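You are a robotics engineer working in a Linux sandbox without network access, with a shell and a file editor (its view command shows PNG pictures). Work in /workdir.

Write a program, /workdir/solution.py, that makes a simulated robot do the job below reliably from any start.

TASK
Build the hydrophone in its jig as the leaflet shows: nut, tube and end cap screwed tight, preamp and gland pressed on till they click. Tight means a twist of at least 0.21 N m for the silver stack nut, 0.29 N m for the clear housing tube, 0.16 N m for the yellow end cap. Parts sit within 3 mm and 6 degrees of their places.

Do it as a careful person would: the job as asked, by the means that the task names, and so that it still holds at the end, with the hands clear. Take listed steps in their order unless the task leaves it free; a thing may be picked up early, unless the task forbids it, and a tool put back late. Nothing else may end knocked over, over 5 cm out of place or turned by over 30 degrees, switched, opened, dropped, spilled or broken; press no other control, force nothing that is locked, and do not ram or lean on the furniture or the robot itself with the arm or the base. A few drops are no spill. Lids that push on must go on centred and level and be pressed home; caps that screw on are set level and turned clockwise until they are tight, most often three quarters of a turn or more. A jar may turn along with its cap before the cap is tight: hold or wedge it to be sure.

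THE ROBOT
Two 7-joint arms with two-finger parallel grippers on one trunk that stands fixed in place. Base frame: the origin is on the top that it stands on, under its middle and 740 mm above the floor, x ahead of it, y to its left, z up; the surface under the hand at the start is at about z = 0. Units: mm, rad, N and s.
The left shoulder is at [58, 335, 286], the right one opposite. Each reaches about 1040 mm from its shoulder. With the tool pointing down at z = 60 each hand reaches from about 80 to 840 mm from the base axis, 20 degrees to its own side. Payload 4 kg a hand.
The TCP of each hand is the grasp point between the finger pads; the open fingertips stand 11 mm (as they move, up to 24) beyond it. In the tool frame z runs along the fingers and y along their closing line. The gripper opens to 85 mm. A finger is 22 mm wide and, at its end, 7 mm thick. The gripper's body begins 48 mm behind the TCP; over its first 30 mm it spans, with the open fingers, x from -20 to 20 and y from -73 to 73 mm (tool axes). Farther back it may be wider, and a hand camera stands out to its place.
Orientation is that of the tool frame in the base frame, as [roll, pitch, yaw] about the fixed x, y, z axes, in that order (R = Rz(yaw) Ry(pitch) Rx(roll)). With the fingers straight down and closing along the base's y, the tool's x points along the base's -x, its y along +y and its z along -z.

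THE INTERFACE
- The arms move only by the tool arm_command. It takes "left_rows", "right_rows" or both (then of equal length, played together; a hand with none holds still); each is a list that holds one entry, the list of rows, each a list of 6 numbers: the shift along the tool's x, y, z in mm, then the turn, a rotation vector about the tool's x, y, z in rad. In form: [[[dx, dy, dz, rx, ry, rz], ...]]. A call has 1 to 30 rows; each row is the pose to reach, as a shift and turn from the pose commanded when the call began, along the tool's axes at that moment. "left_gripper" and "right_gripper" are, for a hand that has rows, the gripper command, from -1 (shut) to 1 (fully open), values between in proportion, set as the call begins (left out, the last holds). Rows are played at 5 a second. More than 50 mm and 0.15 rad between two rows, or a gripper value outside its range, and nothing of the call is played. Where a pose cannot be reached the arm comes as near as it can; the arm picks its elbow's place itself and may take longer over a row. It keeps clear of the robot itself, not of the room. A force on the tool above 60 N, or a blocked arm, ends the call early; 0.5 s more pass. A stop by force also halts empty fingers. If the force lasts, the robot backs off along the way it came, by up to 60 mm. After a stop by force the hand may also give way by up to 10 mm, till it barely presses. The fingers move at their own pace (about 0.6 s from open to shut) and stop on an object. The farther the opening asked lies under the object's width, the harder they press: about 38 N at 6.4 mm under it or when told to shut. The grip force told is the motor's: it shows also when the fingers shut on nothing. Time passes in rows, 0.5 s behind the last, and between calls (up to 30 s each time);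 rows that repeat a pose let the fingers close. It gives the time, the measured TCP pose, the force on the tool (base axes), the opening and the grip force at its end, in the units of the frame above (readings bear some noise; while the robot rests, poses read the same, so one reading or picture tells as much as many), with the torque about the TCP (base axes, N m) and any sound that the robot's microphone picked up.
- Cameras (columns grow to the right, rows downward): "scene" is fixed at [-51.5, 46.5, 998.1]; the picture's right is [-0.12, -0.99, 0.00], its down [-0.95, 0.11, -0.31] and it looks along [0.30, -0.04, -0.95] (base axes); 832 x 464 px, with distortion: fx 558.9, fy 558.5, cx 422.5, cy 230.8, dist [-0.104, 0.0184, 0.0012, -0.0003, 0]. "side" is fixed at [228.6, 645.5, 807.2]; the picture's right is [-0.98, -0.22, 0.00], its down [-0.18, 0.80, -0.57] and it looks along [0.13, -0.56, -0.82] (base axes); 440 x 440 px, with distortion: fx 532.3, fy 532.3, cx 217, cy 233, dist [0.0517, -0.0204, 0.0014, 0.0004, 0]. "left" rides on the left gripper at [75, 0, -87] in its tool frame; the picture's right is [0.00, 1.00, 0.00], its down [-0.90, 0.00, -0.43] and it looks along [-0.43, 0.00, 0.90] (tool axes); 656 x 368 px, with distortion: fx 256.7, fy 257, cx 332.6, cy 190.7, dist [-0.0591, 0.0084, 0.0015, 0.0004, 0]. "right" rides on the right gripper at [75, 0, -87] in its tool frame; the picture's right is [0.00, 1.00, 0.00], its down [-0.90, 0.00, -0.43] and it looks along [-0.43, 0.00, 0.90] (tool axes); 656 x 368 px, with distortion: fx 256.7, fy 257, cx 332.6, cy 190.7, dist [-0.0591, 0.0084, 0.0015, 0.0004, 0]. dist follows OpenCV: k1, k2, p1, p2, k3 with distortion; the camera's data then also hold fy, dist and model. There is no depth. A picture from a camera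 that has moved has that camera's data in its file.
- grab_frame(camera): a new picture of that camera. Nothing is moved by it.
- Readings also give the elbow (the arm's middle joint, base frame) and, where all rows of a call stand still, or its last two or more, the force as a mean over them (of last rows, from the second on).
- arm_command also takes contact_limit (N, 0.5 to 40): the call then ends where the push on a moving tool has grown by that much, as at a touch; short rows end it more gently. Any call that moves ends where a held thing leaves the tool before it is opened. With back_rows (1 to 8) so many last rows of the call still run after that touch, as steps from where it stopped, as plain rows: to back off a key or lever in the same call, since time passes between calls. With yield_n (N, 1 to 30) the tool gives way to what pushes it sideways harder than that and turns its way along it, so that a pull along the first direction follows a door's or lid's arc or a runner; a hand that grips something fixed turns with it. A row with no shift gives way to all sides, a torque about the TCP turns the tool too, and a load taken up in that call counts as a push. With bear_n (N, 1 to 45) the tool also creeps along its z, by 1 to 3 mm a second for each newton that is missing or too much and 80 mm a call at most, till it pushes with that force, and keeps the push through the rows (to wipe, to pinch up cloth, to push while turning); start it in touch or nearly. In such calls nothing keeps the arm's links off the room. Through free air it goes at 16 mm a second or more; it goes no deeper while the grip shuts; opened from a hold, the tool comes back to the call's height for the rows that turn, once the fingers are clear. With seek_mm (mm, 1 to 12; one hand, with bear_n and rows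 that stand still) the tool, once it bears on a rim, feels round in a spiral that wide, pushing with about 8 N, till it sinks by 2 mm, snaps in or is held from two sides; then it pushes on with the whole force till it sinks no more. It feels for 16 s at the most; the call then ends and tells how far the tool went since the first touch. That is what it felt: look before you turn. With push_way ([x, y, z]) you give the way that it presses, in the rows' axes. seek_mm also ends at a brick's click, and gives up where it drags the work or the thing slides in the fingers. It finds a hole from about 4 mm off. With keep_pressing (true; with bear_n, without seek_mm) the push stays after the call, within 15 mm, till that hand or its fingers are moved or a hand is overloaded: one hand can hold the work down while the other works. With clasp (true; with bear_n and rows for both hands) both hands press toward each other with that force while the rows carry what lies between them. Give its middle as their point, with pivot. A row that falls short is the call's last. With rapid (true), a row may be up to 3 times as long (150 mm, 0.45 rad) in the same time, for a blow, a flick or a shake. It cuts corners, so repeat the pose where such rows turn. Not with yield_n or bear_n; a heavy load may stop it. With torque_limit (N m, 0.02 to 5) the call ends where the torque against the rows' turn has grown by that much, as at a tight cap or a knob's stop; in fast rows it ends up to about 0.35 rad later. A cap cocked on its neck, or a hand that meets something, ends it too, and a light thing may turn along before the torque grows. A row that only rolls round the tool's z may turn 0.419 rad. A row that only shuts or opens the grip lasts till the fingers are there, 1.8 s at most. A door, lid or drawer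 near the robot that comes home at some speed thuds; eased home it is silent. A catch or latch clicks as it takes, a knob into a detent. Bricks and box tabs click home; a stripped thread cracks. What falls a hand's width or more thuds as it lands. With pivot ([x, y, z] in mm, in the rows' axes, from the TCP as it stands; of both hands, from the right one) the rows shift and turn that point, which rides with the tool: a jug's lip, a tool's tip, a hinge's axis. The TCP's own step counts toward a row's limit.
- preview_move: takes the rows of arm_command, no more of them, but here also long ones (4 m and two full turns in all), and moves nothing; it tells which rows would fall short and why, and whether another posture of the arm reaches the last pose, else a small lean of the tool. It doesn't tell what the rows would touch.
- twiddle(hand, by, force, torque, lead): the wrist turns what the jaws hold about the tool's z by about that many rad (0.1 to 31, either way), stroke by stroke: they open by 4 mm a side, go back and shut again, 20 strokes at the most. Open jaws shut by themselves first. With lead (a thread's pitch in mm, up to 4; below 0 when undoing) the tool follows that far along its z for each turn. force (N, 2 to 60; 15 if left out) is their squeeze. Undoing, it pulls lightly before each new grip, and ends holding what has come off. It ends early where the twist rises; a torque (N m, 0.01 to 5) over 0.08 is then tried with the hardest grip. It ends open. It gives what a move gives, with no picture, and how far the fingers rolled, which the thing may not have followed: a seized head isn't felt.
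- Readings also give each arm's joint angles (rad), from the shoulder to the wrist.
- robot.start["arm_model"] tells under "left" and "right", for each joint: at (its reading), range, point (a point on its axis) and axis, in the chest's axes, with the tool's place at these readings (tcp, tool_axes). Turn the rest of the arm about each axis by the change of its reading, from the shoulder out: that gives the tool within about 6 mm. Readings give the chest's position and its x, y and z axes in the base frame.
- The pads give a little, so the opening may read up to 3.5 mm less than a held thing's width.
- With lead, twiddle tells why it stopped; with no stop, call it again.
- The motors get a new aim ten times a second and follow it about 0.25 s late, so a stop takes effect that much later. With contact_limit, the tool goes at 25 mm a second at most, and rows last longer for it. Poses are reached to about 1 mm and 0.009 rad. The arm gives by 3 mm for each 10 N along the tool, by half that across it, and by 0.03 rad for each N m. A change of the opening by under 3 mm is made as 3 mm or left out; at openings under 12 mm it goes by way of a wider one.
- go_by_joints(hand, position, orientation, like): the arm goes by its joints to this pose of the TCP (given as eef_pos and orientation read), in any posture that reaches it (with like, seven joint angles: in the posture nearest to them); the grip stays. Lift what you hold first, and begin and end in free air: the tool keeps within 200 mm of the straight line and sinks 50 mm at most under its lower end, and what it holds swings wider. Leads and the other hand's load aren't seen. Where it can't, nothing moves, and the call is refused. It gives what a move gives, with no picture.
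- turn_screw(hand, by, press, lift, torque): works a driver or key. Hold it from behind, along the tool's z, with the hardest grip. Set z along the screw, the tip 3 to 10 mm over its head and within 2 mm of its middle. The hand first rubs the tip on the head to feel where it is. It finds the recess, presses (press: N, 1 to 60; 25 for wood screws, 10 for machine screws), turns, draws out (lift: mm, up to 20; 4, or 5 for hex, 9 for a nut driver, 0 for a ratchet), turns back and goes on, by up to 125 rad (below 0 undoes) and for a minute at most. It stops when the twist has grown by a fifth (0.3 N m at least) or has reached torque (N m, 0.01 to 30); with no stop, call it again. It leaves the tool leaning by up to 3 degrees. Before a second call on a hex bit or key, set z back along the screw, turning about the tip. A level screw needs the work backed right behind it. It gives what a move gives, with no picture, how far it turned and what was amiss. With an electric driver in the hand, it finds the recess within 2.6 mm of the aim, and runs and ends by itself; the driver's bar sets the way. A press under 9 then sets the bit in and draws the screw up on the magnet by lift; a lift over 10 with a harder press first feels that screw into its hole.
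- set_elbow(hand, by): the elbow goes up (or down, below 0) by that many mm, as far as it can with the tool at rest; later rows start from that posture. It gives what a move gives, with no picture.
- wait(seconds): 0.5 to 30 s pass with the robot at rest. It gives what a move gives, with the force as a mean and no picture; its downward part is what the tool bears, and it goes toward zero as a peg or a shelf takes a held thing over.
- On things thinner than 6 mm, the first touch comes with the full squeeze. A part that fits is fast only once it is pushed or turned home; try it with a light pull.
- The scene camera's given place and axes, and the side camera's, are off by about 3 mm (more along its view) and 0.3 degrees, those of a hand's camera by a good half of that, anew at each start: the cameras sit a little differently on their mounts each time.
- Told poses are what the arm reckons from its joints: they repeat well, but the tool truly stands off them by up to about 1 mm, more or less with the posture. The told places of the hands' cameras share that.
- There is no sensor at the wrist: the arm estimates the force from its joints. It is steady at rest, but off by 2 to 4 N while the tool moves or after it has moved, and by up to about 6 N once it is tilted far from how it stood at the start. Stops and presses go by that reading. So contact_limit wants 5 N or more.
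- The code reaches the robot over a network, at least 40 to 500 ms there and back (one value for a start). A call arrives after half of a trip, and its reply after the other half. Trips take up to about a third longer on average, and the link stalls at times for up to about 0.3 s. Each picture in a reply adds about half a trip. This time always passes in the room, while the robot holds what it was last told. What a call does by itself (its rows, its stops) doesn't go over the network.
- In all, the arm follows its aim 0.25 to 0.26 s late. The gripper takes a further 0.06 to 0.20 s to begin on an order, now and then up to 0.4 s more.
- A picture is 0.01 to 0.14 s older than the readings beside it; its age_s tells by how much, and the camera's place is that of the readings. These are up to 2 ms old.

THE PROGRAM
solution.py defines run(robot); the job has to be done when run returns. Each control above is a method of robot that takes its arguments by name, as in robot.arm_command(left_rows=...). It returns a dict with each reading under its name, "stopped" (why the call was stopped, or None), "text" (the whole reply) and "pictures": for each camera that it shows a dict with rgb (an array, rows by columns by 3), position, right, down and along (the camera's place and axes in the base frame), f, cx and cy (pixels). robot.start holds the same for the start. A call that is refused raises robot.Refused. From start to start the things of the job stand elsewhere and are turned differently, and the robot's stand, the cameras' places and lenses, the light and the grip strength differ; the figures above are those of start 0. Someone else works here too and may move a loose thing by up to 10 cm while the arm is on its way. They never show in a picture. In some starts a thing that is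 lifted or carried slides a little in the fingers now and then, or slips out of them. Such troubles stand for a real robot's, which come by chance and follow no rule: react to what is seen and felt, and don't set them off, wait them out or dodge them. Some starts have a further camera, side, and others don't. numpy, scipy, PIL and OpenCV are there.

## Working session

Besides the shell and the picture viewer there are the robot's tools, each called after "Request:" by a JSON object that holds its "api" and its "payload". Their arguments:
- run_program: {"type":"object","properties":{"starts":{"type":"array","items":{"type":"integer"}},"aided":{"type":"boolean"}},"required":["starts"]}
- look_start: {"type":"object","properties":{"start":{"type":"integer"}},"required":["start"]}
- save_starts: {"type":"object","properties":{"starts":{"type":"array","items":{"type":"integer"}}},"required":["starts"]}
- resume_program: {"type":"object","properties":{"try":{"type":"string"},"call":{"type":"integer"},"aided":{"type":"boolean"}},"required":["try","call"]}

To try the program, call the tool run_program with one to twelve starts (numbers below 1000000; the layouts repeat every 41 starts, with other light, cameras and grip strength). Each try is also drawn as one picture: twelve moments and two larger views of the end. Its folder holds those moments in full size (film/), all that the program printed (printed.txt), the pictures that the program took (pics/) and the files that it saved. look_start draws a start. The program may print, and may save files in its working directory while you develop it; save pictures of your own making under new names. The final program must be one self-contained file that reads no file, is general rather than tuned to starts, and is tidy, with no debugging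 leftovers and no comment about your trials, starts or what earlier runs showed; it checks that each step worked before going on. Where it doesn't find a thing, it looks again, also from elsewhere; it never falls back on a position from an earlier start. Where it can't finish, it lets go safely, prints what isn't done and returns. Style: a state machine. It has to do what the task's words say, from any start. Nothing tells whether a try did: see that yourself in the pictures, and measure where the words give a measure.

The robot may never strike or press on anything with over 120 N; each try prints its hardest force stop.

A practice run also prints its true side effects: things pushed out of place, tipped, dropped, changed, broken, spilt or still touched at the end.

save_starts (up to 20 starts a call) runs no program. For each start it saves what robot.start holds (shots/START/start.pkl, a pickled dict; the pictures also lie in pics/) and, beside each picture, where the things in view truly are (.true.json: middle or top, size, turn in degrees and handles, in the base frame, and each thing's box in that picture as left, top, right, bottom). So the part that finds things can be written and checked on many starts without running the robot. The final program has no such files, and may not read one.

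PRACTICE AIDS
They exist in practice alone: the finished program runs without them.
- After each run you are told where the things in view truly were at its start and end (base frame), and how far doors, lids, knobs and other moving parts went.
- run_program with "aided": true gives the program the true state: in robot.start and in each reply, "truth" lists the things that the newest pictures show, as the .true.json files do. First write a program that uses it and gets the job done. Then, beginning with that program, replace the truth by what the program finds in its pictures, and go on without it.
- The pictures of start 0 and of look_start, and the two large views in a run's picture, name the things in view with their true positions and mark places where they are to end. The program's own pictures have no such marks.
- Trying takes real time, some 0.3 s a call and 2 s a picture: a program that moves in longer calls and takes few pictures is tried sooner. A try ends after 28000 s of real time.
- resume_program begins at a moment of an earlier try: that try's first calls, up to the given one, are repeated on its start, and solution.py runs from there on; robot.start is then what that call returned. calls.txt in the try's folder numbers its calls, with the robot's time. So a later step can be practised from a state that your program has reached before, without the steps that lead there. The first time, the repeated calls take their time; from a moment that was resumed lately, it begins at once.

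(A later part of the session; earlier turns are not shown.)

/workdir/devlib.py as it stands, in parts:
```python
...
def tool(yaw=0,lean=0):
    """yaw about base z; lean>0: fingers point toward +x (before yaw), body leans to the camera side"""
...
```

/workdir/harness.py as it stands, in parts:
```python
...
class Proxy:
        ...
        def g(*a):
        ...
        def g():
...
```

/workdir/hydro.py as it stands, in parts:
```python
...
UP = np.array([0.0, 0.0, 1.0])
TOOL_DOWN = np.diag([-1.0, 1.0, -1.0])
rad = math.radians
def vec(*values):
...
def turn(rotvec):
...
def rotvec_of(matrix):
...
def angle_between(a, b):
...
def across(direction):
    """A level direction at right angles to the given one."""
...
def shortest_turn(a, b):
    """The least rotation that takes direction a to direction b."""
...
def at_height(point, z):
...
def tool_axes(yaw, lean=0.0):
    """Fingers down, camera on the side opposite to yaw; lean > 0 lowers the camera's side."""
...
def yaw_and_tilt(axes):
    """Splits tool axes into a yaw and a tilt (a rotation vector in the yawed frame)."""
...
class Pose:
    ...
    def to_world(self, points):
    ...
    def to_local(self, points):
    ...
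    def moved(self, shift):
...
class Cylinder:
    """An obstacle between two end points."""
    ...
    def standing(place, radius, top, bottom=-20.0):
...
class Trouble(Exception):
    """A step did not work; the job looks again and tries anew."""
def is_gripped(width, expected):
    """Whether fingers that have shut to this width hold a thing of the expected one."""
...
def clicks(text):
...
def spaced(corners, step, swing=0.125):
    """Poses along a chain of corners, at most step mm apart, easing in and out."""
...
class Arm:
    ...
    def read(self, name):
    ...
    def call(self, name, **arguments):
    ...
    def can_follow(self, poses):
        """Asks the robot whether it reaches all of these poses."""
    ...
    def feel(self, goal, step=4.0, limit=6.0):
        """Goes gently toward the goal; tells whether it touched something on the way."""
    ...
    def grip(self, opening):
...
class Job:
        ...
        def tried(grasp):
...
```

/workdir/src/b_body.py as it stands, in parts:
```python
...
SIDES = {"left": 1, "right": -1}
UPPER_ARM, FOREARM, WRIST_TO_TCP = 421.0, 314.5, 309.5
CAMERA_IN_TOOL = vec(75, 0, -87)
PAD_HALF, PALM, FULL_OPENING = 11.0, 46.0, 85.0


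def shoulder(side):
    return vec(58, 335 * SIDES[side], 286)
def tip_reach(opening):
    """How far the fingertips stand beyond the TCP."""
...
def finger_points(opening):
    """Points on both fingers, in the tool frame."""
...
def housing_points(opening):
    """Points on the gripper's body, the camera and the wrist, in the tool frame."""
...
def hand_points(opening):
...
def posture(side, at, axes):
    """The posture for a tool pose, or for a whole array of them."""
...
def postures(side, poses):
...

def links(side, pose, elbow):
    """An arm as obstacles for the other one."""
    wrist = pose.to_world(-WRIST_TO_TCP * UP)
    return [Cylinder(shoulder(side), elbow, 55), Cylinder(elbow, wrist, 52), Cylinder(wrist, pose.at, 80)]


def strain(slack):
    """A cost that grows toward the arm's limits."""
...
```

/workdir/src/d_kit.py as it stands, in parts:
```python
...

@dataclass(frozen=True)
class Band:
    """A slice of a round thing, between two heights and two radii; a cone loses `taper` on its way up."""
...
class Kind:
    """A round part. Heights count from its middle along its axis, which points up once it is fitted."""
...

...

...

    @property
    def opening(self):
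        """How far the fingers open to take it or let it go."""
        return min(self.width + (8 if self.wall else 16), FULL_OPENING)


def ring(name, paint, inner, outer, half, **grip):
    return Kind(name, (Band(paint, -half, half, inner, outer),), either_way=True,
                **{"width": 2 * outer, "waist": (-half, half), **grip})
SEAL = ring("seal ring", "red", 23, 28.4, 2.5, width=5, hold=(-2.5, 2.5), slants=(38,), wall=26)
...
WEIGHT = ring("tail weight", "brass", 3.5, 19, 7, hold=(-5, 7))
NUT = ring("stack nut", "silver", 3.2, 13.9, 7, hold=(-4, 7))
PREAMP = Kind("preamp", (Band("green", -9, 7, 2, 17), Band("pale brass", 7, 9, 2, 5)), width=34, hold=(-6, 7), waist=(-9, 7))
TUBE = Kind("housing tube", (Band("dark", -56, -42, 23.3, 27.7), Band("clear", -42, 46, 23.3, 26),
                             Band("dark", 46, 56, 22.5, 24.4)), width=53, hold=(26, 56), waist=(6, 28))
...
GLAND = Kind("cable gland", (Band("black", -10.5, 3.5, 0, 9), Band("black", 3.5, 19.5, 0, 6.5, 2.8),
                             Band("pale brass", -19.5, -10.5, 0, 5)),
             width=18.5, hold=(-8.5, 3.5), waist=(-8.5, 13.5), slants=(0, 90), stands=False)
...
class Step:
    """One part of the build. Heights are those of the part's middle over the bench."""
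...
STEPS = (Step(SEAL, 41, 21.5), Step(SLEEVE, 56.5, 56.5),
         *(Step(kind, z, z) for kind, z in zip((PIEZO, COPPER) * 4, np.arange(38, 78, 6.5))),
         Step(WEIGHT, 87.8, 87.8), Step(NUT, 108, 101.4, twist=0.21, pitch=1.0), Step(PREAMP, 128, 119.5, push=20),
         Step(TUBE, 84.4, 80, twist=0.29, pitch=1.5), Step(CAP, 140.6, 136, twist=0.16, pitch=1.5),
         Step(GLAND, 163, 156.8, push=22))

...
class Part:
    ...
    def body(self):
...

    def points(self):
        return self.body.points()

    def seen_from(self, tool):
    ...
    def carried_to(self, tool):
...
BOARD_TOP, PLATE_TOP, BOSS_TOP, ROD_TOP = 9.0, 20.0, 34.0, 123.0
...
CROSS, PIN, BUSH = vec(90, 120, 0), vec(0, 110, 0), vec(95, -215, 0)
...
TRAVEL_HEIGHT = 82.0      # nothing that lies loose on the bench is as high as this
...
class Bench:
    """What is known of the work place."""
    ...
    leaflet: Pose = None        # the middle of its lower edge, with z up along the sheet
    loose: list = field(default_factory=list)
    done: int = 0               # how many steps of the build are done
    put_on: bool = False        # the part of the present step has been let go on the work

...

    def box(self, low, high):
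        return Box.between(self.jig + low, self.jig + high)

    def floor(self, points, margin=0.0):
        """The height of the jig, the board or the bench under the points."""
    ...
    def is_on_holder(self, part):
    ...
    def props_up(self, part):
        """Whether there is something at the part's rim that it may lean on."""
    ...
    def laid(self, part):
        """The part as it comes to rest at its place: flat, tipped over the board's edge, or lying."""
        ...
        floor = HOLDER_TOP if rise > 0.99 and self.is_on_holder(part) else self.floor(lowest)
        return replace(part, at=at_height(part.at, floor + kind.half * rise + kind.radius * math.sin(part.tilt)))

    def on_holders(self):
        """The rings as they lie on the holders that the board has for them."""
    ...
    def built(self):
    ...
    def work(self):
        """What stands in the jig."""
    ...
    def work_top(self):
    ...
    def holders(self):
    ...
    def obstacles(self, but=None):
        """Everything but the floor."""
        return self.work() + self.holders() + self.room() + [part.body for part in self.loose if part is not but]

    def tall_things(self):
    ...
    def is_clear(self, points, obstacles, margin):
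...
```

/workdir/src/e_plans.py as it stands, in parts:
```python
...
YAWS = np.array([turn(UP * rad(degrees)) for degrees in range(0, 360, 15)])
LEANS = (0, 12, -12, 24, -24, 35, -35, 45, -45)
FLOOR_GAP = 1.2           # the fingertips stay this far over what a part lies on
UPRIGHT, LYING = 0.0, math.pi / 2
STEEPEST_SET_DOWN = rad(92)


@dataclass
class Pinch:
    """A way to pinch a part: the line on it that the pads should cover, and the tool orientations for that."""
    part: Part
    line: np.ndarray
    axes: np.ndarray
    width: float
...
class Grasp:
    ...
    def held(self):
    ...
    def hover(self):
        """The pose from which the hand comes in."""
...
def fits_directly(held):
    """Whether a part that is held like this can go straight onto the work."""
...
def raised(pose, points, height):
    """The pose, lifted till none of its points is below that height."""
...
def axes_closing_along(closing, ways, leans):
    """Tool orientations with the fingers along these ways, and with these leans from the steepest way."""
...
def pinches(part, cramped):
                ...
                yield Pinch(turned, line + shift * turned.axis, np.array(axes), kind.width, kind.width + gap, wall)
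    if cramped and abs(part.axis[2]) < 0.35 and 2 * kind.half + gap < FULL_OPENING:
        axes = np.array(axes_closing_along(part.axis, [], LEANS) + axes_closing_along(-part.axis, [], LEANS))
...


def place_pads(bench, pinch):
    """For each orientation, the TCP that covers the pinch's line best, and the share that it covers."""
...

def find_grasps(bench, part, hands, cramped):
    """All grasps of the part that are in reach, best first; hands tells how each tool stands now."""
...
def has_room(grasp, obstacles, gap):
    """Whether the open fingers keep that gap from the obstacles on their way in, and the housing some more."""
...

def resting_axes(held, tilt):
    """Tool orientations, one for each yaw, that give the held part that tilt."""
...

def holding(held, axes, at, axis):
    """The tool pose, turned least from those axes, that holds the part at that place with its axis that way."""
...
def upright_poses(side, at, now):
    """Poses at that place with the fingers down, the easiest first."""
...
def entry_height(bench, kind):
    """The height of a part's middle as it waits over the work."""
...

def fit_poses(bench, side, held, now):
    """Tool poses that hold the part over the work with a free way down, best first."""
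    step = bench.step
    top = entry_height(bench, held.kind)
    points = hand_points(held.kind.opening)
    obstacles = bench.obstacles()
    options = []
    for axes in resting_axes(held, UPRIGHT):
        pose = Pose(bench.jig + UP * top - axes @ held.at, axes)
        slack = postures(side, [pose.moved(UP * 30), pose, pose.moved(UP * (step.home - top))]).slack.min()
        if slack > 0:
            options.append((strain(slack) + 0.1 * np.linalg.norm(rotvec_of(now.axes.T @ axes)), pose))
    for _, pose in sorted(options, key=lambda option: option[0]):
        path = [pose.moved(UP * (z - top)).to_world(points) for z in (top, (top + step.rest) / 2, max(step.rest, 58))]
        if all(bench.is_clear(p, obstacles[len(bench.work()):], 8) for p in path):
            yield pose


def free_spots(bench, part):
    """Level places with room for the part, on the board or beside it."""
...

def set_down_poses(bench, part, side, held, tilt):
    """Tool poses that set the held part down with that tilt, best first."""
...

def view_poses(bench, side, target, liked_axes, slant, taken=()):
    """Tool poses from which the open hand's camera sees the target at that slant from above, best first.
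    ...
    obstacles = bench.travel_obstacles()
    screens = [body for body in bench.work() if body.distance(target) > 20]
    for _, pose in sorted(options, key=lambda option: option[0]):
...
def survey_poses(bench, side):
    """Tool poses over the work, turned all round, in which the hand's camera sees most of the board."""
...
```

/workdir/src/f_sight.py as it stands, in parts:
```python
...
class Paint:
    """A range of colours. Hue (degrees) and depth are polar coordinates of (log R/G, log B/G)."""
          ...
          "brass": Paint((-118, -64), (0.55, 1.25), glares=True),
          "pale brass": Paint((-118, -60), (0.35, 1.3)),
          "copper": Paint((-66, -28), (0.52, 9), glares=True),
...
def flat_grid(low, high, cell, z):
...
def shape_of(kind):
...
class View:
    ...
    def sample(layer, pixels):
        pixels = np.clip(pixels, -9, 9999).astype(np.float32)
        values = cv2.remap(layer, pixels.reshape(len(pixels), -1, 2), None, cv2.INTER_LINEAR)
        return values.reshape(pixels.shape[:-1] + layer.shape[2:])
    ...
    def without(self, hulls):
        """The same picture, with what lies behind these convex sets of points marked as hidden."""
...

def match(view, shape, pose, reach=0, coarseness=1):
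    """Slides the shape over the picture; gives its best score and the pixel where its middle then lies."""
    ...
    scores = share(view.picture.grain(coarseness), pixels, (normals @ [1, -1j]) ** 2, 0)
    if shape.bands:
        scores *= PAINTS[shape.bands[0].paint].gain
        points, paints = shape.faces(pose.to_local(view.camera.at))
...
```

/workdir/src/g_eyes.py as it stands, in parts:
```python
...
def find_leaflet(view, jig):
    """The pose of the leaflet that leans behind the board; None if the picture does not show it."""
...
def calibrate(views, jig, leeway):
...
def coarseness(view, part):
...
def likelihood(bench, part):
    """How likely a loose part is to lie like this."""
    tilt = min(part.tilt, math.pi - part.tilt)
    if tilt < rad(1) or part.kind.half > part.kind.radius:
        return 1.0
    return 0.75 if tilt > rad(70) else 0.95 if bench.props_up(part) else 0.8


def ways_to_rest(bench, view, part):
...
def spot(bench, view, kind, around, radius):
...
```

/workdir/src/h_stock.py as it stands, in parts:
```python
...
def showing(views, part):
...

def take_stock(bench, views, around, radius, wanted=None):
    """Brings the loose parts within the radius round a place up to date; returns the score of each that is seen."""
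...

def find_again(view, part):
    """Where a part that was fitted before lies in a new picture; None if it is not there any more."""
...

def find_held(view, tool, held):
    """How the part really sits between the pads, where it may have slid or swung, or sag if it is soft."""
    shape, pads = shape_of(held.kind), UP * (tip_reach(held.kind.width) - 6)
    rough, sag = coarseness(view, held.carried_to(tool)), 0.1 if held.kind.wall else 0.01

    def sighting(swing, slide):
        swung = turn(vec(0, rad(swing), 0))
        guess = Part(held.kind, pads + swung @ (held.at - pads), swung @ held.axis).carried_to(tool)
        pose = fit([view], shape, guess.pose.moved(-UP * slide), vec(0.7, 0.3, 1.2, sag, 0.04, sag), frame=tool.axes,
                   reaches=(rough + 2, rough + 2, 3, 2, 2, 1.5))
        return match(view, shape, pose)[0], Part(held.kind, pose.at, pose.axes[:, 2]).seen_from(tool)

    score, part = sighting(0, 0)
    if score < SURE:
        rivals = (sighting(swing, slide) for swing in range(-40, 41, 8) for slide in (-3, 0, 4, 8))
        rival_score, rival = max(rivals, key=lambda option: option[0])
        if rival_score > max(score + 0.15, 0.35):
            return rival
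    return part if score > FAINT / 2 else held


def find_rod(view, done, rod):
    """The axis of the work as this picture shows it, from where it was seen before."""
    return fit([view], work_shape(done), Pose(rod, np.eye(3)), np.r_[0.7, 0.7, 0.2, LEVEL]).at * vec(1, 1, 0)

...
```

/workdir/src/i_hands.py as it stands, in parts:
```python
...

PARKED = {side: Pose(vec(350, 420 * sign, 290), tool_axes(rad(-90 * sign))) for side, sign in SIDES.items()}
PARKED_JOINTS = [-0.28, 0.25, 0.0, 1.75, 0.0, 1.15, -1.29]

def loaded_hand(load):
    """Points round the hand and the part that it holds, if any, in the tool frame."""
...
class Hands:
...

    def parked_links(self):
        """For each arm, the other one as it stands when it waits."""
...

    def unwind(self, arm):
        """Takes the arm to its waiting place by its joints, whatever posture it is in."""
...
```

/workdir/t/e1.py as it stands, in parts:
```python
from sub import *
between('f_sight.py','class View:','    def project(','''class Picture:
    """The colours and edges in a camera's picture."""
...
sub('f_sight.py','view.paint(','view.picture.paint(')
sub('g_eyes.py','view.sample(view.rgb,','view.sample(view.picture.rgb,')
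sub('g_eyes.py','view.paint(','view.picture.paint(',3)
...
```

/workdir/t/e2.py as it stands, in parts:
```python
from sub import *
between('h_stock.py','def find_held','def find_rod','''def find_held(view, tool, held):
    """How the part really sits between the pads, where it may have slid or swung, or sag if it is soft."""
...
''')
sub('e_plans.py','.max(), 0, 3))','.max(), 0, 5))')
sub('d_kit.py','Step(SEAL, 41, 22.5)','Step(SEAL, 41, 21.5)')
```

View /workdir/v/a.png

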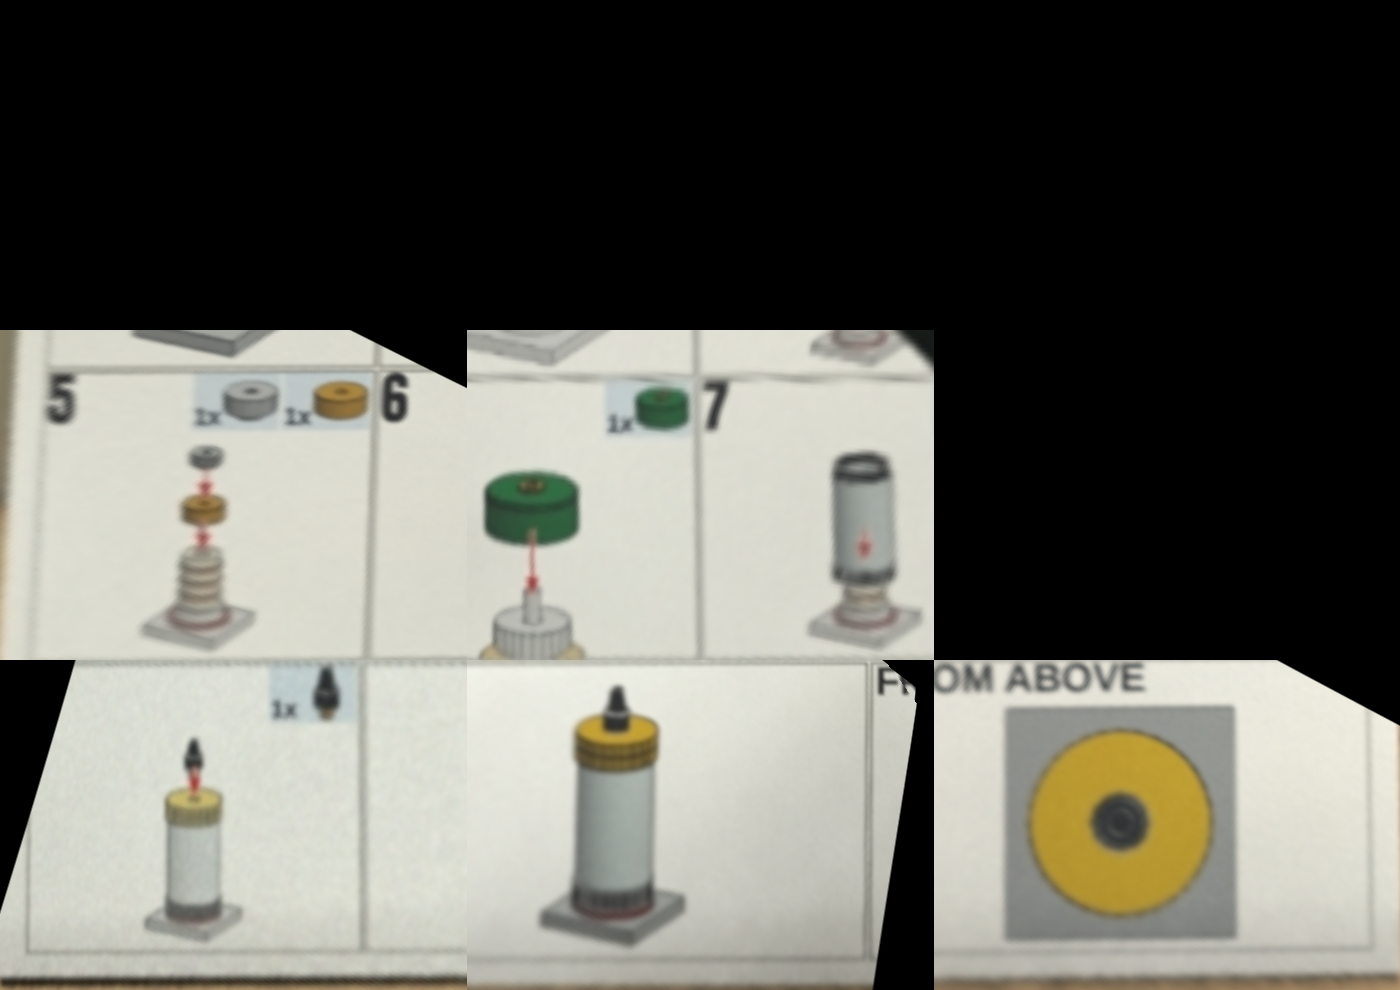

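```bash
cd /workdir; export OMP_NUM_THREADS=1
cat > /tmp/p.py <<'E'
from sub import *
sub('d_kit.py','''NUT = ring("stack nut", "silver", 3.2, 13.9, 7, hold=(-4, 7))''','''NUT = Kind("stack nut", (Band("silver", -3.8, 7, 3.2, 13.9), Band("silver", -7, -3.8, 3.2, 11)),
           width=27.8, hold=(-4, 7), waist=(-4, 7))''')
sub('d_kit.py','''PREAMP = Kind("preamp", (Band("green", -9, 7, 2, 17), Band("pale brass", 7, 9, 2, 5)), width=34, hold=(-6, 7), waist=(-9, 7))''','''PREAMP = Kind("preamp", (Band("green", -9, 7, 2, 17), Band("gilt", 7, 9, 2, 5)), width=34, hold=(-6, 7), waist=(-9, 7))''')
sub('d_kit.py','"pale brass"','"gilt"')
sub('f_sight.py','"pale brass": Paint((-118, -60), (0.35, 1.3))','"gilt": Paint((-118, -60), (0.35, 9))')
sub('d_kit.py','Step(WEIGHT, 87.8, 87.8)','Step(WEIGHT, 87.5, 87.2)')
sub('d_kit.py','Step(PREAMP, 128, 119.5, push=20)','Step(PREAMP, 128, 117.7, push=20)')
sub('d_kit.py','Step(GLAND, 163, 156.8, push=22)','Step(GLAND, 163, 157.2, push=24)')
sub('d_kit.py','''    def points(self):
        return self.body.points()
''','''    @property
    def depth(self):
        """How far its lowest point is under its middle."""
        return self.kind.half * abs(self.axis[2]) + self.kind.radius * math.sin(self.tilt)

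    def points(self):
        return self.body.points()
''')
sub('d_kit.py','floor + kind.half * rise + kind.radius * math.sin(part.tilt)','floor + part.depth')
sub('d_kit.py','''    loose: list = field(default_factory=list)
''','''    loose: list = field(default_factory=list)       # the parts that are not yet on the work
    felt: list = field(default_factory=list)        # obstacles that were felt where nothing was seen
''')
sub('d_kit.py','''        return self.work() + self.holders() + self.room() + [part.body for part in self.loose if part is not but]''','''        parts = [part.body for part in self.loose if part is not but]
        return self.work() + self.holders() + self.room() + self.felt + parts''')
sub('d_kit.py','''    def box(self, low, high):''','''    def step_of(self, kind):
        return next(step for step in STEPS[self.done:] if step.kind is kind)

    def box(self, low, high):''')
# body
sub('b_body.py','''def links(side, pose, elbow):
    """An arm as obstacles for the other one."""
    wrist = pose.to_world(-WRIST_TO_TCP * UP)
    return [Cylinder(shoulder(side), elbow, 55), Cylinder(elbow, wrist, 52), Cylinder(wrist, pose.at, 80)]
''','''def links(side, pose, elbow, margin=0.0):
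    """An arm as obstacles for the other one."""
    joints = shoulder(side), elbow, pose.to_world(-WRIST_TO_TCP * UP), pose.at
    return [Cylinder(*ends, radius + margin) for *ends, radius in zip(joints, joints[1:], (55, 52, 80))]


@cache
def waiting_arm(working_side):
    """The other arm where it waits, with room to spare."""
    side, pose = next(item for item in PARKED.items() if item[0] != working_side)
    return links(side, pose, posture(side, pose.at, pose.axes).elbow, 30)
''')
between('i_hands.py','PARKED = ','def loaded_hand','')
sub('b_body.py','''PAD_HALF, PALM, FULL_OPENING = 11.0, 46.0, 85.0
''','''PAD_HALF, PALM, FULL_OPENING = 11.0, 46.0, 85.0
PARKED = {side: Pose(vec(350, 420 * sign, 290), tool_axes(rad(-90 * sign))) for side, sign in SIDES.items()}
PARKED_JOINTS = [-0.28, 0.25, 0.0, 1.75, 0.0, 1.15, -1.29]
''')
between('i_hands.py','    def parked_links','    def unwind','')
# plans
sub('e_plans.py','''UPRIGHT, LYING = 0.0, math.pi / 2
STEEPEST_SET_DOWN = rad(92)
''','''STEEPEST_SET_DOWN = rad(92)


class Lay(Enum):
    """How a part that can't go on directly is set down, to be taken again: the tilt of its axis."""
    UPRIGHT = 0.0
    LYING = math.pi / 2
    ANYHOW = None         # as it comes, with the fingers straight down
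''')
between('e_plans.py','''    if cramped and abs(part.axis[2]) < 0.35''','def place_pads','''    if cramped and abs(part.axis[2]) < 0.65 and 2 * kind.half + gap < FULL_OPENING:
        axes = np.array(axes_closing_along(part.axis, [], LEANS) + axes_closing_along(-part.axis, [], LEANS))
        level, rim = across(part.axis), max(kind.radius - 8, 0)
        upward = np.cross(part.axis, level)
        for aside, rise in ((0, 0), (6, 0), (-6, 0), (0, rim), (0.7 * rim, 0.7 * rim), (-0.7 * rim, 0.7 * rim)):
            line = part.at + aside * level + (rise + np.linspace(-1, 2, 16)[:, None]) * upward
            yield Pinch(part, line, axes, 2 * kind.half, 2 * kind.half + gap)


''')
between('e_plans.py','def resting_axes','def holding','''def resting_axes(held, lay):
    """Tool orientations, one for each yaw, that lay the held part like that."""
    if lay is Lay.ANYHOW:
        return YAWS @ TOOL_DOWN
    aims = [vec(sign * math.sin(lay.value), 0, math.cos(lay.value)) for sign in (1, -1)]
    options = [shortest_turn(TOOL_DOWN @ held.axis, aim) @ TOOL_DOWN for aim in aims]
    return YAWS @ min(options, key=lambda axes: axes[2, 2])


''')
between('e_plans.py','def fit_poses','def free_spots','''def fit_poses(bench, side, held, now):
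    """Tool poses that hold the part over the work with a free way down, best first."""
    step, top = bench.step_of(held.kind), entry_height(bench, held.kind)
    points = hand_points(held.kind.opening)
    obstacles = bench.obstacles()[len(bench.work()):] + waiting_arm(side)
    options = []
    for axes in resting_axes(held, Lay.UPRIGHT):
        pose = Pose(bench.jig + UP * top - axes @ held.at, axes)
        slack = postures(side, [pose.moved(UP * 30), pose, pose.moved(UP * (step.home - top))]).slack.min()
        if slack > 0:
            options.append((strain(slack) + 0.1 * np.linalg.norm(rotvec_of(now.axes.T @ axes)), pose))
    for _, pose in sorted(options, key=lambda option: option[0]):
        path = [pose.moved(UP * (z - top)).to_world(points) for z in np.linspace(top, max(step.rest, 40), 4)]
        if all(bench.is_clear(p, obstacles, 8) for p in path):
            yield pose


''')
between('e_plans.py','def set_down_poses','def view_poses','''def set_down_poses(bench, part, side, held, lay):
    """Tool poses that set the held part down like that, best first. A flat part may drop the last bit."""
    kind = held.kind
    spots, room = free_spots(bench, part)
    axes = resting_axes(held, lay)
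    turned = Pose(0 * UP, axes[0])
    resting = held.carried_to(turned)
    tips, housing = (turned.to_world(points)[:, 2].min() - resting.at[2] + resting.depth
                     for points in (finger_points(kind.width), housing_points(FULL_OPENING)))
    drop = max(0.6 - tips, 0)
    if drop > (5 if lay is not Lay.ANYHOW and kind.half > kind.radius else 16):
        return
    at = (spots + UP * (resting.depth + drop))[:, None] - axes @ held.at
    slack = np.minimum(posture(side, at, axes).slack, posture(side, at + UP * 90, axes).slack)
    from_above = np.max([posture(s, spots + UP * 2 * kind.half, YAWS[:, None] @ TOOL_DOWN).slack for s in SIDES], (0, 1))
    costs = strain(slack) + (strain(from_above) - np.minimum(room, max(45, 2 * kind.half)) / 45
                             + np.linalg.norm(spots - bench.jig, axis=1) / 500)[:, None]
    costs[(slack < 0.03) | (spots[:, 2:] + drop + housing < BOARD_TOP + 10)] = math.inf
    obstacles, points = bench.obstacles(but=part) + waiting_arm(side), hand_points(kind.opening)
    used = Counter()
    for index in np.argsort(costs, axis=None)[:min(300, np.isfinite(costs).sum())]:
        place, yaw = divmod(index, len(axes))
        pose = Pose(at[place, yaw], axes[yaw])
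        if used[place] < 2 and all(bench.is_clear(p.to_world(points), obstacles, 10) for p in (pose, pose.moved(UP * 70))):
            used[place] += 1
            yield pose


def plan_picks(bench, part, hands, regrasps=2):
    """Ways to take the part, best first: a grasp, and how to set it down if it can't go on directly."""
    obstacles = {side: bench.obstacles(but=part) + waiting_arm(side) for side in hands}
    lays = [Lay.UPRIGHT] * (regrasps > 0 and part.kind.stands) + [Lay.LYING] * (regrasps > 1 and part.tilt > rad(45))

    def roomy(options, gap):
        return (grasp for grasp in options if has_room(grasp, obstacles[grasp.side], gap))

    for cramped in (False, True)[:1 + (regrasps > 1)]:
        grasps = find_grasps(bench, part, hands, cramped)
        for gap in (6, 2):
            for grasp in roomy((grasp for grasp in grasps if fits_directly(grasp.held)), gap):
                if any(fit_poses(bench, grasp.side, grasp.held, grasp.pose)):
                    yield grasp, None
        for lay in lays:
            leans = {grasp: angle_between(resting_axes(grasp.held, lay)[0][:, 2], -UP) for grasp in grasps}
            ranked = sorted((g for g in grasps if leans[g] < STEEPEST_SET_DOWN), key=lambda g: g.cost + 0.7 * leans[g] ** 2)
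            for grasp in islice(roomy(ranked, 2), 4 * regrasps):
                if any(useful_set_downs(bench, part, grasp.side, grasp.held, lay, hands)):
                    yield grasp, lay
    for gap in (2, -1.5) if regrasps > 1 else ():
        yield from ((grasp, Lay.ANYHOW) for grasp in roomy(grasps, gap))


def useful_set_downs(bench, part, side, held, lay, hands):
    """The set-down poses from which the part can be taken again in a better way."""
    rest = replace(bench, loose=[other for other in bench.loose if other is not part])
    for pose in islice(set_down_poses(bench, part, side, held, lay), 0, 8, 2):
        placed = rest.laid(held.carried_to(pose))
        if any(plan_picks(rest, placed, hands, regrasps=int(lay is Lay.LYING and part.kind.stands))):
            yield pose


''')
sub('e_plans.py','''@dataclass
class Grasp:''','''@dataclass(eq=False)
class Grasp:''')
sub('e_plans.py','screens = [body for body in bench.work() if','screens = [body for body in bench.tall_things() if')
# sight
sub('f_sight.py','def match(view, shape, pose, reach=0, coarseness=1):','def match(view, shape, pose, reach=0, coarseness=1, painted=True):')
sub('f_sight.py','''    if shape.bands:
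        scores *=''','''    if painted:
        scores *=''')
sub('f_sight.py','pixels.reshape(len(pixels), -1, 2)','pixels.reshape(len(pixels), -1, 2)')
sub('g_eyes.py','''    tilt = min(part.tilt, math.pi - part.tilt)
    if tilt < rad(1) or part.kind.half > part.kind.radius:
        return 1.0
    return 0.75 if tilt > rad(70) else 0.95 if bench.props_up(part) else 0.8
''','''    tilt = min(part.tilt, math.pi - part.tilt)
    if part.kind.half > part.kind.radius:
        return 1.0
    steady = 1.0 if tilt < rad(1) else 0.75 if tilt > rad(70) else 0.95 if bench.props_up(part) else 0.8
    return steady * (0.9 if part.tilt > rad(110) else 1.0)
''')
between('h_stock.py','def find_held(','def find_rod','''def find_held(view, tool, held):
    """How the part really sits between the pads, where it may have slid or swung, or sag if it is soft."""
    shape, soft = shape_of(held.kind), bool(held.kind.wall)
    pads = held.at * vec(1, 0, 1) if soft else UP * (tip_reach(held.kind.width) - 6)
    rough, give = coarseness(view, held.carried_to(tool)), 0.1 if soft else 0.01

    def sighting(swing, slide, sag):
        swung = turn(vec(0, rad(swing), 0)) @ turn(np.cross(held.axis, vec(0, rad(sag), 0)))
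        guess = Part(held.kind, pads + swung @ (held.at - pads), swung @ held.axis).carried_to(tool)
        pose = fit([view], shape, guess.pose.moved(-UP * slide), vec(0.7, 0.3, 1.2, give, 0.04, give), frame=tool.axes,
                   reaches=(rough + 2, rough + 2, 3, 2, 2, 1.5))
        scores = vec(*(match(view, shape, pose, painted=painted)[0] for painted in (True, False)))
        return scores, Part(held.kind, pose.at, pose.axes[:, 2]).seen_from(tool)

    scores, part = sighting(0, 0, 0)
    if scores.min() < SURE:
        ways = product(range(-40, 41, 8), *(((0,), (-16, -8, 0, 8, 16)) if soft else ((-3, 0, 4, 8), (0,))))
        rival_scores, rival = max((sighting(*way) for way in ways), key=lambda option: option[0].sum())
        if (rival_scores > np.maximum(scores + 0.12, 0.3)).all():
            return rival
    return part if scores[1] > FAINT / 2 else held


''')
between('h_stock.py','def take_stock(','def find_again','''def is_credible(bench, score, part):
    """Whether a new sighting is to be believed; the board's holders look much like rings."""
    on_bush = np.linalg.norm((part.at - bench.jig - BUSH)[:2]) < 8 and part.kind.radius < 25
    return score > (SURE if bench.is_on_holder(part) and part.kind is not SEAL else FAINT) and not on_bush


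def take_stock(bench, views, around, radius, wanted=None):
    """Brings the loose parts within the radius round a place up to date; returns the score of each that is seen."""
    seen = [part for part in bench.loose if np.linalg.norm((part.at - around)[:2]) < radius and showing(views, part)]
    kept = [part for part in bench.loose if part not in seen]
    places = Counter(step.kind for step in STEPS[bench.done:]) - Counter(part.kind for part in kept)
    places |= Counter(part.kind for part in seen) | Counter([wanted] if wanted else [])
    sightings = []
    for part in seen:
        score, fitted = follow(bench, views, part)
        if score > FAINT or part.kind is not wanted:
            sightings.append((score, fitted if score > FAINT else part))

    def best():
        chosen = {}
        for score, part in sorted(sightings, key=lambda sighting: -sighting[0]):
            if (sum(other.kind is part.kind for other in chosen) < places[part.kind]
                    and not any(overlap(part, other) for other in [*chosen, *kept])):
                chosen[part] = score
        return chosen

    for kind, view in product(places, views):
        anew = kind is wanted and view is views[0]
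        sure = [part for part, score in best().items() if score > SURE and not (anew and part.kind is kind)]
        if sum(part.kind is kind for part in sure) < places[kind]:
            for score, part in spot(bench, view.without(part.points() for part in sure), kind, around, radius):
                score, part = follow(bench, views, part) if score > FAINT / 2 and len(views) > 1 else (score, part)
                if is_credible(bench, score - 0.08 * (kind is not wanted), part):
                    sightings.append((score, part))
    scores = best()
    bench.loose = kept + list(scores)
    return scores


''')
E
python - < /tmp/p.py; cat > src/j_job.py <<'E'
# ---------------------------------------------------------------- the job

TWIST_MARGIN = 1.65       # screwed parts are tightened to this many times their least twist
SEATED = 2.0              # a part within this distance of its height is home
MOST_TROUBLES = 14        # in one step of the build


class State(Enum):
    SURVEY = auto()       # find the board, check the cameras, find the parts
    CHOOSE = auto()       # choose the next part
    SEARCH = auto()       # look all over the bench for a part that is missing
    LOOK = auto()         # look at the part from close by
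    PICK = auto()         # take it
    STAGE = auto()        # set it down again, to take it in a better way
    FIT = auto()          # put it on the work
    SCREW = auto()        # turn it till it is tight
    PRESS = auto()        # press it home with the fingertips
    CHECK = auto()        # see that it sits in its place
    RECOVER = auto()      # get clear after a trouble
    LEAVE = auto()        # let go and take the hands away
    END = auto()


class Job:
    """The state machine: each state is a method that returns the next state."""

    def __init__(self, robot):
        self.bench = Bench(vec(*robot.start["pictures"]["scene"]["position"]))
        self.hands = Hands(robot, self.bench)
        self.eyes = Eyes(robot, self.hands.arms, self.bench)
        self.rods = {}                      # the work's axis as each hand sees it
        self.arm = self.hands.arms["left"]
        self.held = None                    # the part in that arm's hand, in the tool frame
        self.grip_width = None              # the fingers' opening on it
        self.tube_first = True              # a lying tube may roll away, so it is stood up before the build
        self.begin_step()

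    def begin_step(self):
        self.part = None                    # the part of this step, where it was last known to be
        self.lay = None                     # how to set it down, if it can't go on directly
        self.height = None                  # how high it sits on the work
        self.fast = False                   # it has been screwed tight or pressed home
        self.leads, self.mistaken = [], []  # what looked like it: not yet looked at, and not borne out
        self.viewpoints, self.tried, self.troubles = [], [], 0

    @property
    def kind(self):
        return TUBE if self.tube_first else self.bench.step.kind

    def run(self):
        state = State.SURVEY
        while state is not State.END:
            try:
                state = getattr(self, state.name.lower())()
            except Trouble as trouble:
                print(f"{state.name}: {trouble}")
                self.troubles += 1
                state = State.RECOVER if self.troubles < MOST_TROUBLES else State.LEAVE
        left = [step.kind.name for step in STEPS[self.bench.done:]]
        print(f"Not done: {', '.join(left)}." if left else "The hydrophone is built.")

    # ---- finding the part

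    def survey(self):
        bench, eyes = self.bench, self.eyes
        for arm in self.hands.arms.values():
            self.hands.unwind(arm)
        camera = eyes.find_bench()
        overview = eyes.grab(camera)
        for self.arm in self.hands.arms.values():
            side = self.arm.side
            views = [eyes.grab(side) for pose in survey_poses(bench, side) if self.hands.travel(self.arm, pose)]
            eyes.mounts[side], rod = calibrate(views, bench.jig, 20)
            if not self.rods:
                bench.jig = rod
                if camera in eyes.fixed:
                    eyes.mounts[camera], _ = calibrate([overview], rod, 0.3)
                bench.leaflet = find_leaflet(overview, rod) or bench.leaflet
                bench.loose = bench.on_holders()
                take_stock(bench, [eyes.of_bench(overview)], rod, math.inf)
            take_stock(bench, [eyes.of_bench(view) for view in views[1:-1]], rod, math.inf)
            self.rods[side] = rod
        return State.CHOOSE

    def choose(self):
        if self.bench.done == len(STEPS):
            return State.LEAVE
        parts = [part for part in self.bench.loose if part.kind is self.kind]
        if not parts:
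            return State.SEARCH
        parts.sort(key=lambda part: np.linalg.norm(part.at - self.bench.jig))
        self.part = parts[self.troubles // 3 % len(parts)]
        return State.LOOK

    def view(self, target, liked_axes, slant):
        """A picture of the target from a side that has not been tried, by the working hand if it gets there."""
        for self.arm in (self.arm, self.hands.other(self.arm)):
            for pose in islice(view_poses(self.bench, self.arm.side, target, liked_axes, slant, self.viewpoints[-3:]), 12):
                if self.hands.travel(self.arm, pose, opening=FULL_OPENING):
                    self.viewpoints.append(pose.to_world(CAMERA_IN_TOOL))
                    return self.eyes.grab(self.arm.side)
        raise Trouble("no hand finds a place to look from")

    def sweep_bench(self, start):
        """Pictures of the whole bench: by the fixed cameras, then by the hands from that place outward."""
        for arm in self.hands.arms.values():
            self.hands.park(arm)
        yield from map(self.eyes.grab, self.eyes.fixed)
        places = self.bench.jig + flat_grid((-200, -440), (201, 441), 200, 0).reshape(-1, 3)
        for place in [at_height(start, 0)] + sorted(places, key=lambda place: np.linalg.norm(place - start)):
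            self.arm = self.hands.nearest(place)
            with suppress(Trouble):
                yield self.view(place + UP * 80, self.arm.aim.axes, rad(15))

    def search(self):
        bench = self.bench
        last_seen = self.part.at if self.part else bench.jig
        for view in () if self.leads else self.sweep_bench(last_seen):
            for score, part in spot(bench, self.eyes.of_bench(view), self.kind, bench.jig, math.inf):
                if is_credible(bench, score, part) and not any(overlap(part, known) for known in bench.loose + self.mistaken):
                    self.leads.append((score + 0.12 * (np.linalg.norm((part.at - last_seen)[:2]) < 120), part))
            self.leads.sort(key=lambda lead: lead[0])
            if self.leads and self.leads[-1][0] > SURE:
                break
        if not self.leads:
            self.mistaken = []
            raise Trouble(f"the {self.kind.name} is nowhere to be seen")
        _, self.part = self.leads.pop()
        self.leads = [lead for lead in self.leads if not overlap(lead[1], self.part)][-3:]
        bench.loose.append(self.part)
        return State.LOOK

    def look(self):
        kind, place = self.kind, self.part.at
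        grasp, _ = next(self.picks(), (None, None))
        self.arm = self.hands.arms[grasp.side] if grasp else self.hands.nearest(place)
        liked_axes = grasp.pose.axes if grasp else self.arm.aim.axes
        views = [self.eyes.of_bench(self.view(place, liked_axes, rad(22))) for _ in range(2)]
        parts = [part for part in take_stock(self.bench, views, place, 135, kind) if part.kind is kind]
        if not parts:
            self.bench.loose = [part for part in self.bench.loose if part is not self.part]
            self.mistaken.append(self.part)
            raise Trouble(f"the {kind.name} is not where it was seen")
        self.part, self.leads = min(parts, key=lambda part: np.linalg.norm(part.at - place)), []
        if np.linalg.norm(self.part.at - place) > 40:
            return State.LOOK
        if self.tube_first and self.part.tilt < rad(10):
            self.tube_first = False
            self.begin_step()
            return State.CHOOSE
        return State.PICK

    # ---- taking it

    def picks(self):
        """Ways to take the part; those like one that has been tried come last."""
        def is_tried(grasp):
            return any(np.linalg.norm(pose.at - grasp.pose.at) < 12
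                       and np.linalg.norm(rotvec_of(pose.axes.T @ grasp.pose.axes)) < rad(25) for pose in self.tried)

        again = []
        for grasp, lay in plan_picks(self.bench, self.part, self.hands.tools()):
            if is_tried(grasp):
                again.append((grasp, lay))
            else:
                yield grasp, lay
        yield from again

    def pick(self):
        kind = self.kind
        for grasp, self.lay in islice(self.picks(), 12):
            self.arm = arm = self.hands.arms[grasp.side]
            self.tried.append(grasp.pose)
            if self.hands.travel(arm, grasp.hover) and arm.can_follow(spaced([arm.aim, grasp.pose], 20)):
                break
        else:
            raise Trouble(f"no hand gets at the {kind.name}")
        found = find_again(self.eyes.of_bench(self.eyes.grab(arm.side)), grasp.pinch.part)
        if found is None:
            raise Trouble(f"the {kind.name} has moved")
        shift = (found.at - grasp.pinch.part.at) * vec(1, 1, 0)
        goal = grasp.pose.moved(shift)
        arm.run([grasp.hover.moved(shift)], opening=grasp.pinch.opening)
        if arm.feel(goal, 5):
            if np.linalg.norm(arm.pose.at - goal.at) > 3:
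                raise Trouble(f"the hand met something on its way to the {kind.name}")
            arm.run([arm.aim.moved(UP * 0.7)])
        miss = arm.pose.to_local(goal.at) * vec(1, 0, 1)
        arm.grip(0)
        if not is_gripped(arm.width, grasp.pinch.width):
            arm.grip(grasp.pinch.opening)
            raise Trouble(f"the fingers did not get the {kind.name}")
        self.held, self.grip_width = replace(grasp.held, at=grasp.held.at + miss), arm.width
        self.bench.loose.remove(self.part)
        self.hands.rise(arm, self.held, 16)
        if self.tube_first:
            self.lay = self.lay or Lay.UPRIGHT
        return State.STAGE if self.lay else State.FIT

    def reach(self, poses, opening=None):
        """Takes the hand to the first of the poses that there is a way to; None if there is no such pose."""
        return next((pose for pose in poses if self.hands.travel(self.arm, pose, self.held, opening)), None)

    def see_held(self):
        """Looks how the part sits in the hand; returns the picture, with the part marked as hiding things."""
        if not is_gripped(self.arm.width, self.grip_width):
            raise Trouble(f"the {self.kind.name} is not in the hand as it was taken")
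        view = self.eyes.grab(self.arm.side)
        self.held = find_held(view, self.arm.pose, self.held)
        return view.without([self.held.carried_to(self.arm.pose).points()])

    def let_go(self):
        self.part, self.held = self.held.carried_to(self.arm.pose), None
        self.arm.grip(self.grip_width + self.part.kind.opening - self.part.kind.width)

    def feel_for_floor(self):
        """Lowers the hand till it or its part touches something; returns how far over the floor that is."""
        def gap():
            points = self.arm.pose.to_world(np.vstack([finger_points(round(self.grip_width)), self.held.points()]))
            return (points[:, 2] - self.bench.floor(points)).min()

        if not self.arm.feel(self.arm.aim.moved(-UP * (gap() - 10)), 5):
            self.arm.feel(self.arm.aim.moved(-UP * 15), 2)
        return gap()

    def stage(self):
        bench, arm = self.bench, self.arm
        request = bench, self.part, arm.side, self.held
        poses = chain(useful_set_downs(*request, self.lay, self.hands.tools()) if self.lay is not Lay.ANYHOW else (),
                      *(islice(set_down_poses(*request, lay), 5) for lay in (self.lay, Lay.ANYHOW)))
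        pose = self.reach(raised(pose, loaded_hand(self.held), TRAVEL_HEIGHT) for pose in poses)
        if pose:
            planned = self.held.carried_to(pose)
            self.see_held()
            if angle_between(self.held.carried_to(pose).axis, planned.axis) < rad(20):
                arm.run([holding(self.held, pose.axes, planned.at, planned.axis)])
        if self.feel_for_floor() > 6 and pose:
            bench.felt.append(Cylinder.standing(self.held.carried_to(arm.pose).at, 30, 40))
            raise Trouble(f"the {self.kind.name} met something on its way down")
        self.let_go()
        self.part = bench.laid(self.part)
        bench.loose.append(self.part)
        self.hands.rise(arm)
        self.troubles += 1
        return State.LOOK if self.troubles < MOST_TROUBLES else State.LEAVE

    # ---- putting it on

    def fit(self):
        bench, arm, step = self.bench, self.arm, self.bench.step
        if not self.reach(islice(fit_poses(bench, arm.side, self.held, arm.aim), 8)):
            raise Trouble(f"there is no way to the work with the {step.kind.name}")
        for _ in range(3):
            view = self.see_held()
            slant = math.degrees(angle_between(self.held.axis, -UP))
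            if min(abs(slant - allowed) for allowed in step.kind.slants) > 10:
                raise Trouble(f"the {step.kind.name} has swung in the fingers")
            rod = find_rod(view, bench.done, self.rods[arm.side])
            entry = holding(self.held, arm.aim.axes, rod + UP * entry_height(bench, step.kind), UP)
            correction = np.linalg.norm(entry.at - arm.aim.at)
            arm.run([entry])
            if correction < 4:
                break
        self.lower()
        if step.push:
            self.fast = clicks(arm.press(step.push, 2))
        self.let_go()
        self.height, bench.put_on = self.part.at[2], True
        if step.twist:
            return State.SCREW
        self.hands.rise(arm)
        return State.CHECK

    def lower(self):
        """Feels the held part down onto the work; where it catches on a rim, it feels round for the way on."""
        arm, step = self.arm, self.bench.step

        def height():
            return self.held.carried_to(arm.pose).at[2]

        lowest = step.rest - 4
        if step.kind.slants == (0,):
            lowest = max(lowest, height() - arm.pose.at[2] + ROD_TOP - PALM + 4)
        for _ in range(4):
            if not arm.feel(arm.aim.moved(UP * (lowest - height())), 2) or height() < step.rest + 3:
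                return
            if step.kind.wall:
                break
            arm.press(7, 1, seek_mm=3)
            if height() < max(lowest, step.rest) + 3:
                return
        raise Trouble(f"the {step.kind.name} does not go on")

    def over_work(self, height):
        """The hand upright on the work's axis at that height, turned as it is but away from the wrist's stops."""
        roll = self.arm.read("joint angles")[6]
        yaw = yaw_and_tilt(self.arm.aim.axes)[0] + SIDES[self.arm.side] * (roll - np.clip(roll, -2, 2))
        return Pose(self.rods[self.arm.side] + UP * height, tool_axes(yaw))

    def screw(self):
        arm, step, kind = self.arm, self.bench.step, self.bench.step.kind
        if np.linalg.norm((arm.aim.at - self.bench.jig)[:2]) > 10 or arm.aim.axes[2, 2] > -0.95:
            poses = upright_poses(arm.side, self.bench.jig + UP * (self.bench.work_top() + 45), arm.aim)
            if not self.reach(poses[:6], kind.opening):
                raise Trouble("the hand finds no way to the work")
        to_go = (self.height - step.home + 4) / step.pitch * 2 * math.pi
        while not self.fast:
            if to_go < 0:
                raise Trouble(f"the {kind.name} does not get tight")
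            arm.run([self.over_work(self.height + kind.hold[0] + tip_reach(kind.width))], 10, kind.opening)
            self.hands.raise_elbow(arm)
            reply = arm.call("twiddle", hand=arm.side, by=8, force=15, lead=step.pitch, torque=TWIST_MARGIN * step.twist)
            arm.aim = arm.pose
            rolled = reply["fingers rolled"]
            to_go -= max(rolled, 1)
            self.height = max(self.height - rolled * step.pitch / (2 * math.pi), step.home)
            self.fast = "torque asked for" in (reply["stopped"] or "") and rolled < 1.5
        arm.run([self.over_work(arm.aim.at[2])], 10, kind.opening)
        self.hands.rise(arm)
        return State.CHECK

    def press(self):
        """Presses the part home with the fingertips: shut on a top, or on both sides of a ring."""
        bench, arm, step, kind = self.bench, self.arm, self.bench.step, self.bench.step.kind
        opening = 0 if step.push else max(2 * kind.radius - 10, 9)
        lean = rad(38) if step.home + kind.half < ROD_TOP - 60 else 0
        down = vec(math.sin(lean), 0, math.cos(lean))
        under_tips = Part(kind, vec(PAD_HALF * bool(lean), 0, tip_reach(opening)) + kind.half * down, -down)
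        pose = self.reach(islice(fit_poses(bench, arm.side, under_tips, arm.aim), 8), opening)
        if not pose:
            raise Trouble("the hand finds no way to the work")
        rod = self.rods[arm.side]
        arm.run([holding(under_tips, pose.axes, rod + UP * entry_height(bench, kind), UP)])
        arm.feel(holding(under_tips, pose.axes, rod + UP * (step.home - 3), UP), 3)
        arm.press(1.35 * step.push or 8, 3)
        self.fast = True
        self.hands.rise(arm)
        return State.CHECK

    def check(self):
        bench, step = self.bench, self.bench.step
        views = (self.view(bench.jig + UP * step.home, self.arm.aim.axes, rad(42)) for _ in range(3))
        part = next(filter(None, (find_on_work(view, bench.done, self.rods[self.arm.side]) for view in views)), None)
        if part is None:
            bench.put_on = self.fast = False
            raise Trouble(f"the {step.kind.name} is not on the work")
        self.height = part.at[2]
        home = abs(self.height - step.home) < SEATED and part.tilt < rad(5)
        if home and (self.fast or not (step.twist or step.push)):
            bench.done, bench.put_on = bench.done + 1, False
            self.begin_step()
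            return State.CHOOSE
        self.fast = False
        self.troubles += 1
        if self.troubles >= MOST_TROUBLES:
            raise Trouble(f"the {step.kind.name} sits {self.height - step.home:.1f} mm high")
        return State.SCREW if step.twist else State.PRESS

    # ---- getting clear

    def recover(self):
        arm, bench = self.arm, self.bench
        arm.aim = arm.pose
        if len(self.rods) < len(SIDES):
            self.rods = {}
            return State.SURVEY
        dropped = False
        if self.held:
            arm.grip(0)
            dropped = not is_gripped(arm.width, self.grip_width)
        if dropped:
            self.part, self.held = self.held.carried_to(arm.pose), None
            bench.put_on = not self.tube_first and np.linalg.norm((self.part.at - bench.jig)[:2]) < 30
        self.hands.rise(arm, self.held)
        if self.held:
            self.lay = Lay.UPRIGHT if self.kind.stands else Lay.LYING
            return State.STAGE
        if self.tube_first and self.troubles > MOST_TROUBLES / 2:
            self.tube_first = False
            self.begin_step()
            return State.CHOOSE
        return State.CHECK if bench.put_on else State.SEARCH if dropped else State.CHOOSE

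    def leave(self):
        self.arm.aim = self.arm.pose
        if self.held:
            with suppress(Trouble):
                self.lay = Lay.ANYHOW
                self.hands.rise(self.arm, self.held)
                self.stage()
        if self.held:
            with suppress(Trouble):
                self.feel_for_floor()
            self.let_go()
        for arm in (self.arm, self.hands.other(self.arm)) if self.bench.leaflet else ():
            with suppress(Trouble):
                self.hands.rise(arm)
                self.hands.park(arm)
        return State.END


def run(robot):
    Job(robot).run()
E
./build.sh; python - < t/heldall.py | grep -v ' work 4[2-5] \| work 50'; cat t/pl.py | head -30
```

```text
43 349 stack nut [ 3.7 -0.4 -2.8] 4 0.50 
45 624 cable gland [ 0.1 -0.1 -1.2] 2 0.20 
46 82 seal ring [ 0.3 -0.9  3.7] 11 0.08 
  work 46 121 seal ring (np.float64(7.4), 16) [(29.0, 16)]
47 679 cable gland [-1.4 -0.4  2.3] 5 0.38 
47 705 cable gland [0.9 1.  1.1] 4 0.00 unchanged
47 741 cable gland [-1.7 -0.7  2.3] 5 0.47 
47 767 cable gland [2.3 0.5 2.3] 1 0.00 unchanged
47 796 cable gland [-0.3  0.6  0.2] 2 0.00 unchanged
  work 47 413 preamp None [(118.0, 1)]
  work 48 75 seal ring (np.float64(-1.5), 0) [(22.0, 0)]
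49 68 seal ring [-1.7 -0.5  0.3] 2 0.17 
160 [0.71 0.46 0.8  1.38 0.43] 70.90157771110535
import sys,time; sys.path.insert(0,'/workdir')
from hydro import *
from devkit import *
for i in range(int(sys.argv[1]),int(sys.argv[2])):
    b=true_bench(i); hands={s:Pose(vec(360,440*g,280),tool_axes(rad(60*g))) for s,g in SIDES.items()}
    out=f'{i:2d} '
    for k,st in enumerate(STEPS):
        b.done=k; t=time.time()
        p=next(q for q in b.loose if q.kind is st.kind)
        r=next(plan_picks(b,p,hands,{}),None)
        if r is None: out+=f'[{st.kind.name[:4]} NONE]'
        else:
            g,tilt=r; ln=math.degrees(angle_between(g.pose.axes[:,2],-UP))
            out+=f"{st.kind.name[:3]}:{g.side[0]}"+(f'{ln:.0f}' if ln>1 else '')+('*' if g.pinch.opening-g.pinch.width<7.5 else '')+('' if tilt is None else '>U' if tilt==0 else '>L')+(f'({time.time()-t:.0f}s)' if time.time()-t>2 else '')+' '
        b.loose.remove(p)
    print(out,flush=True)
```

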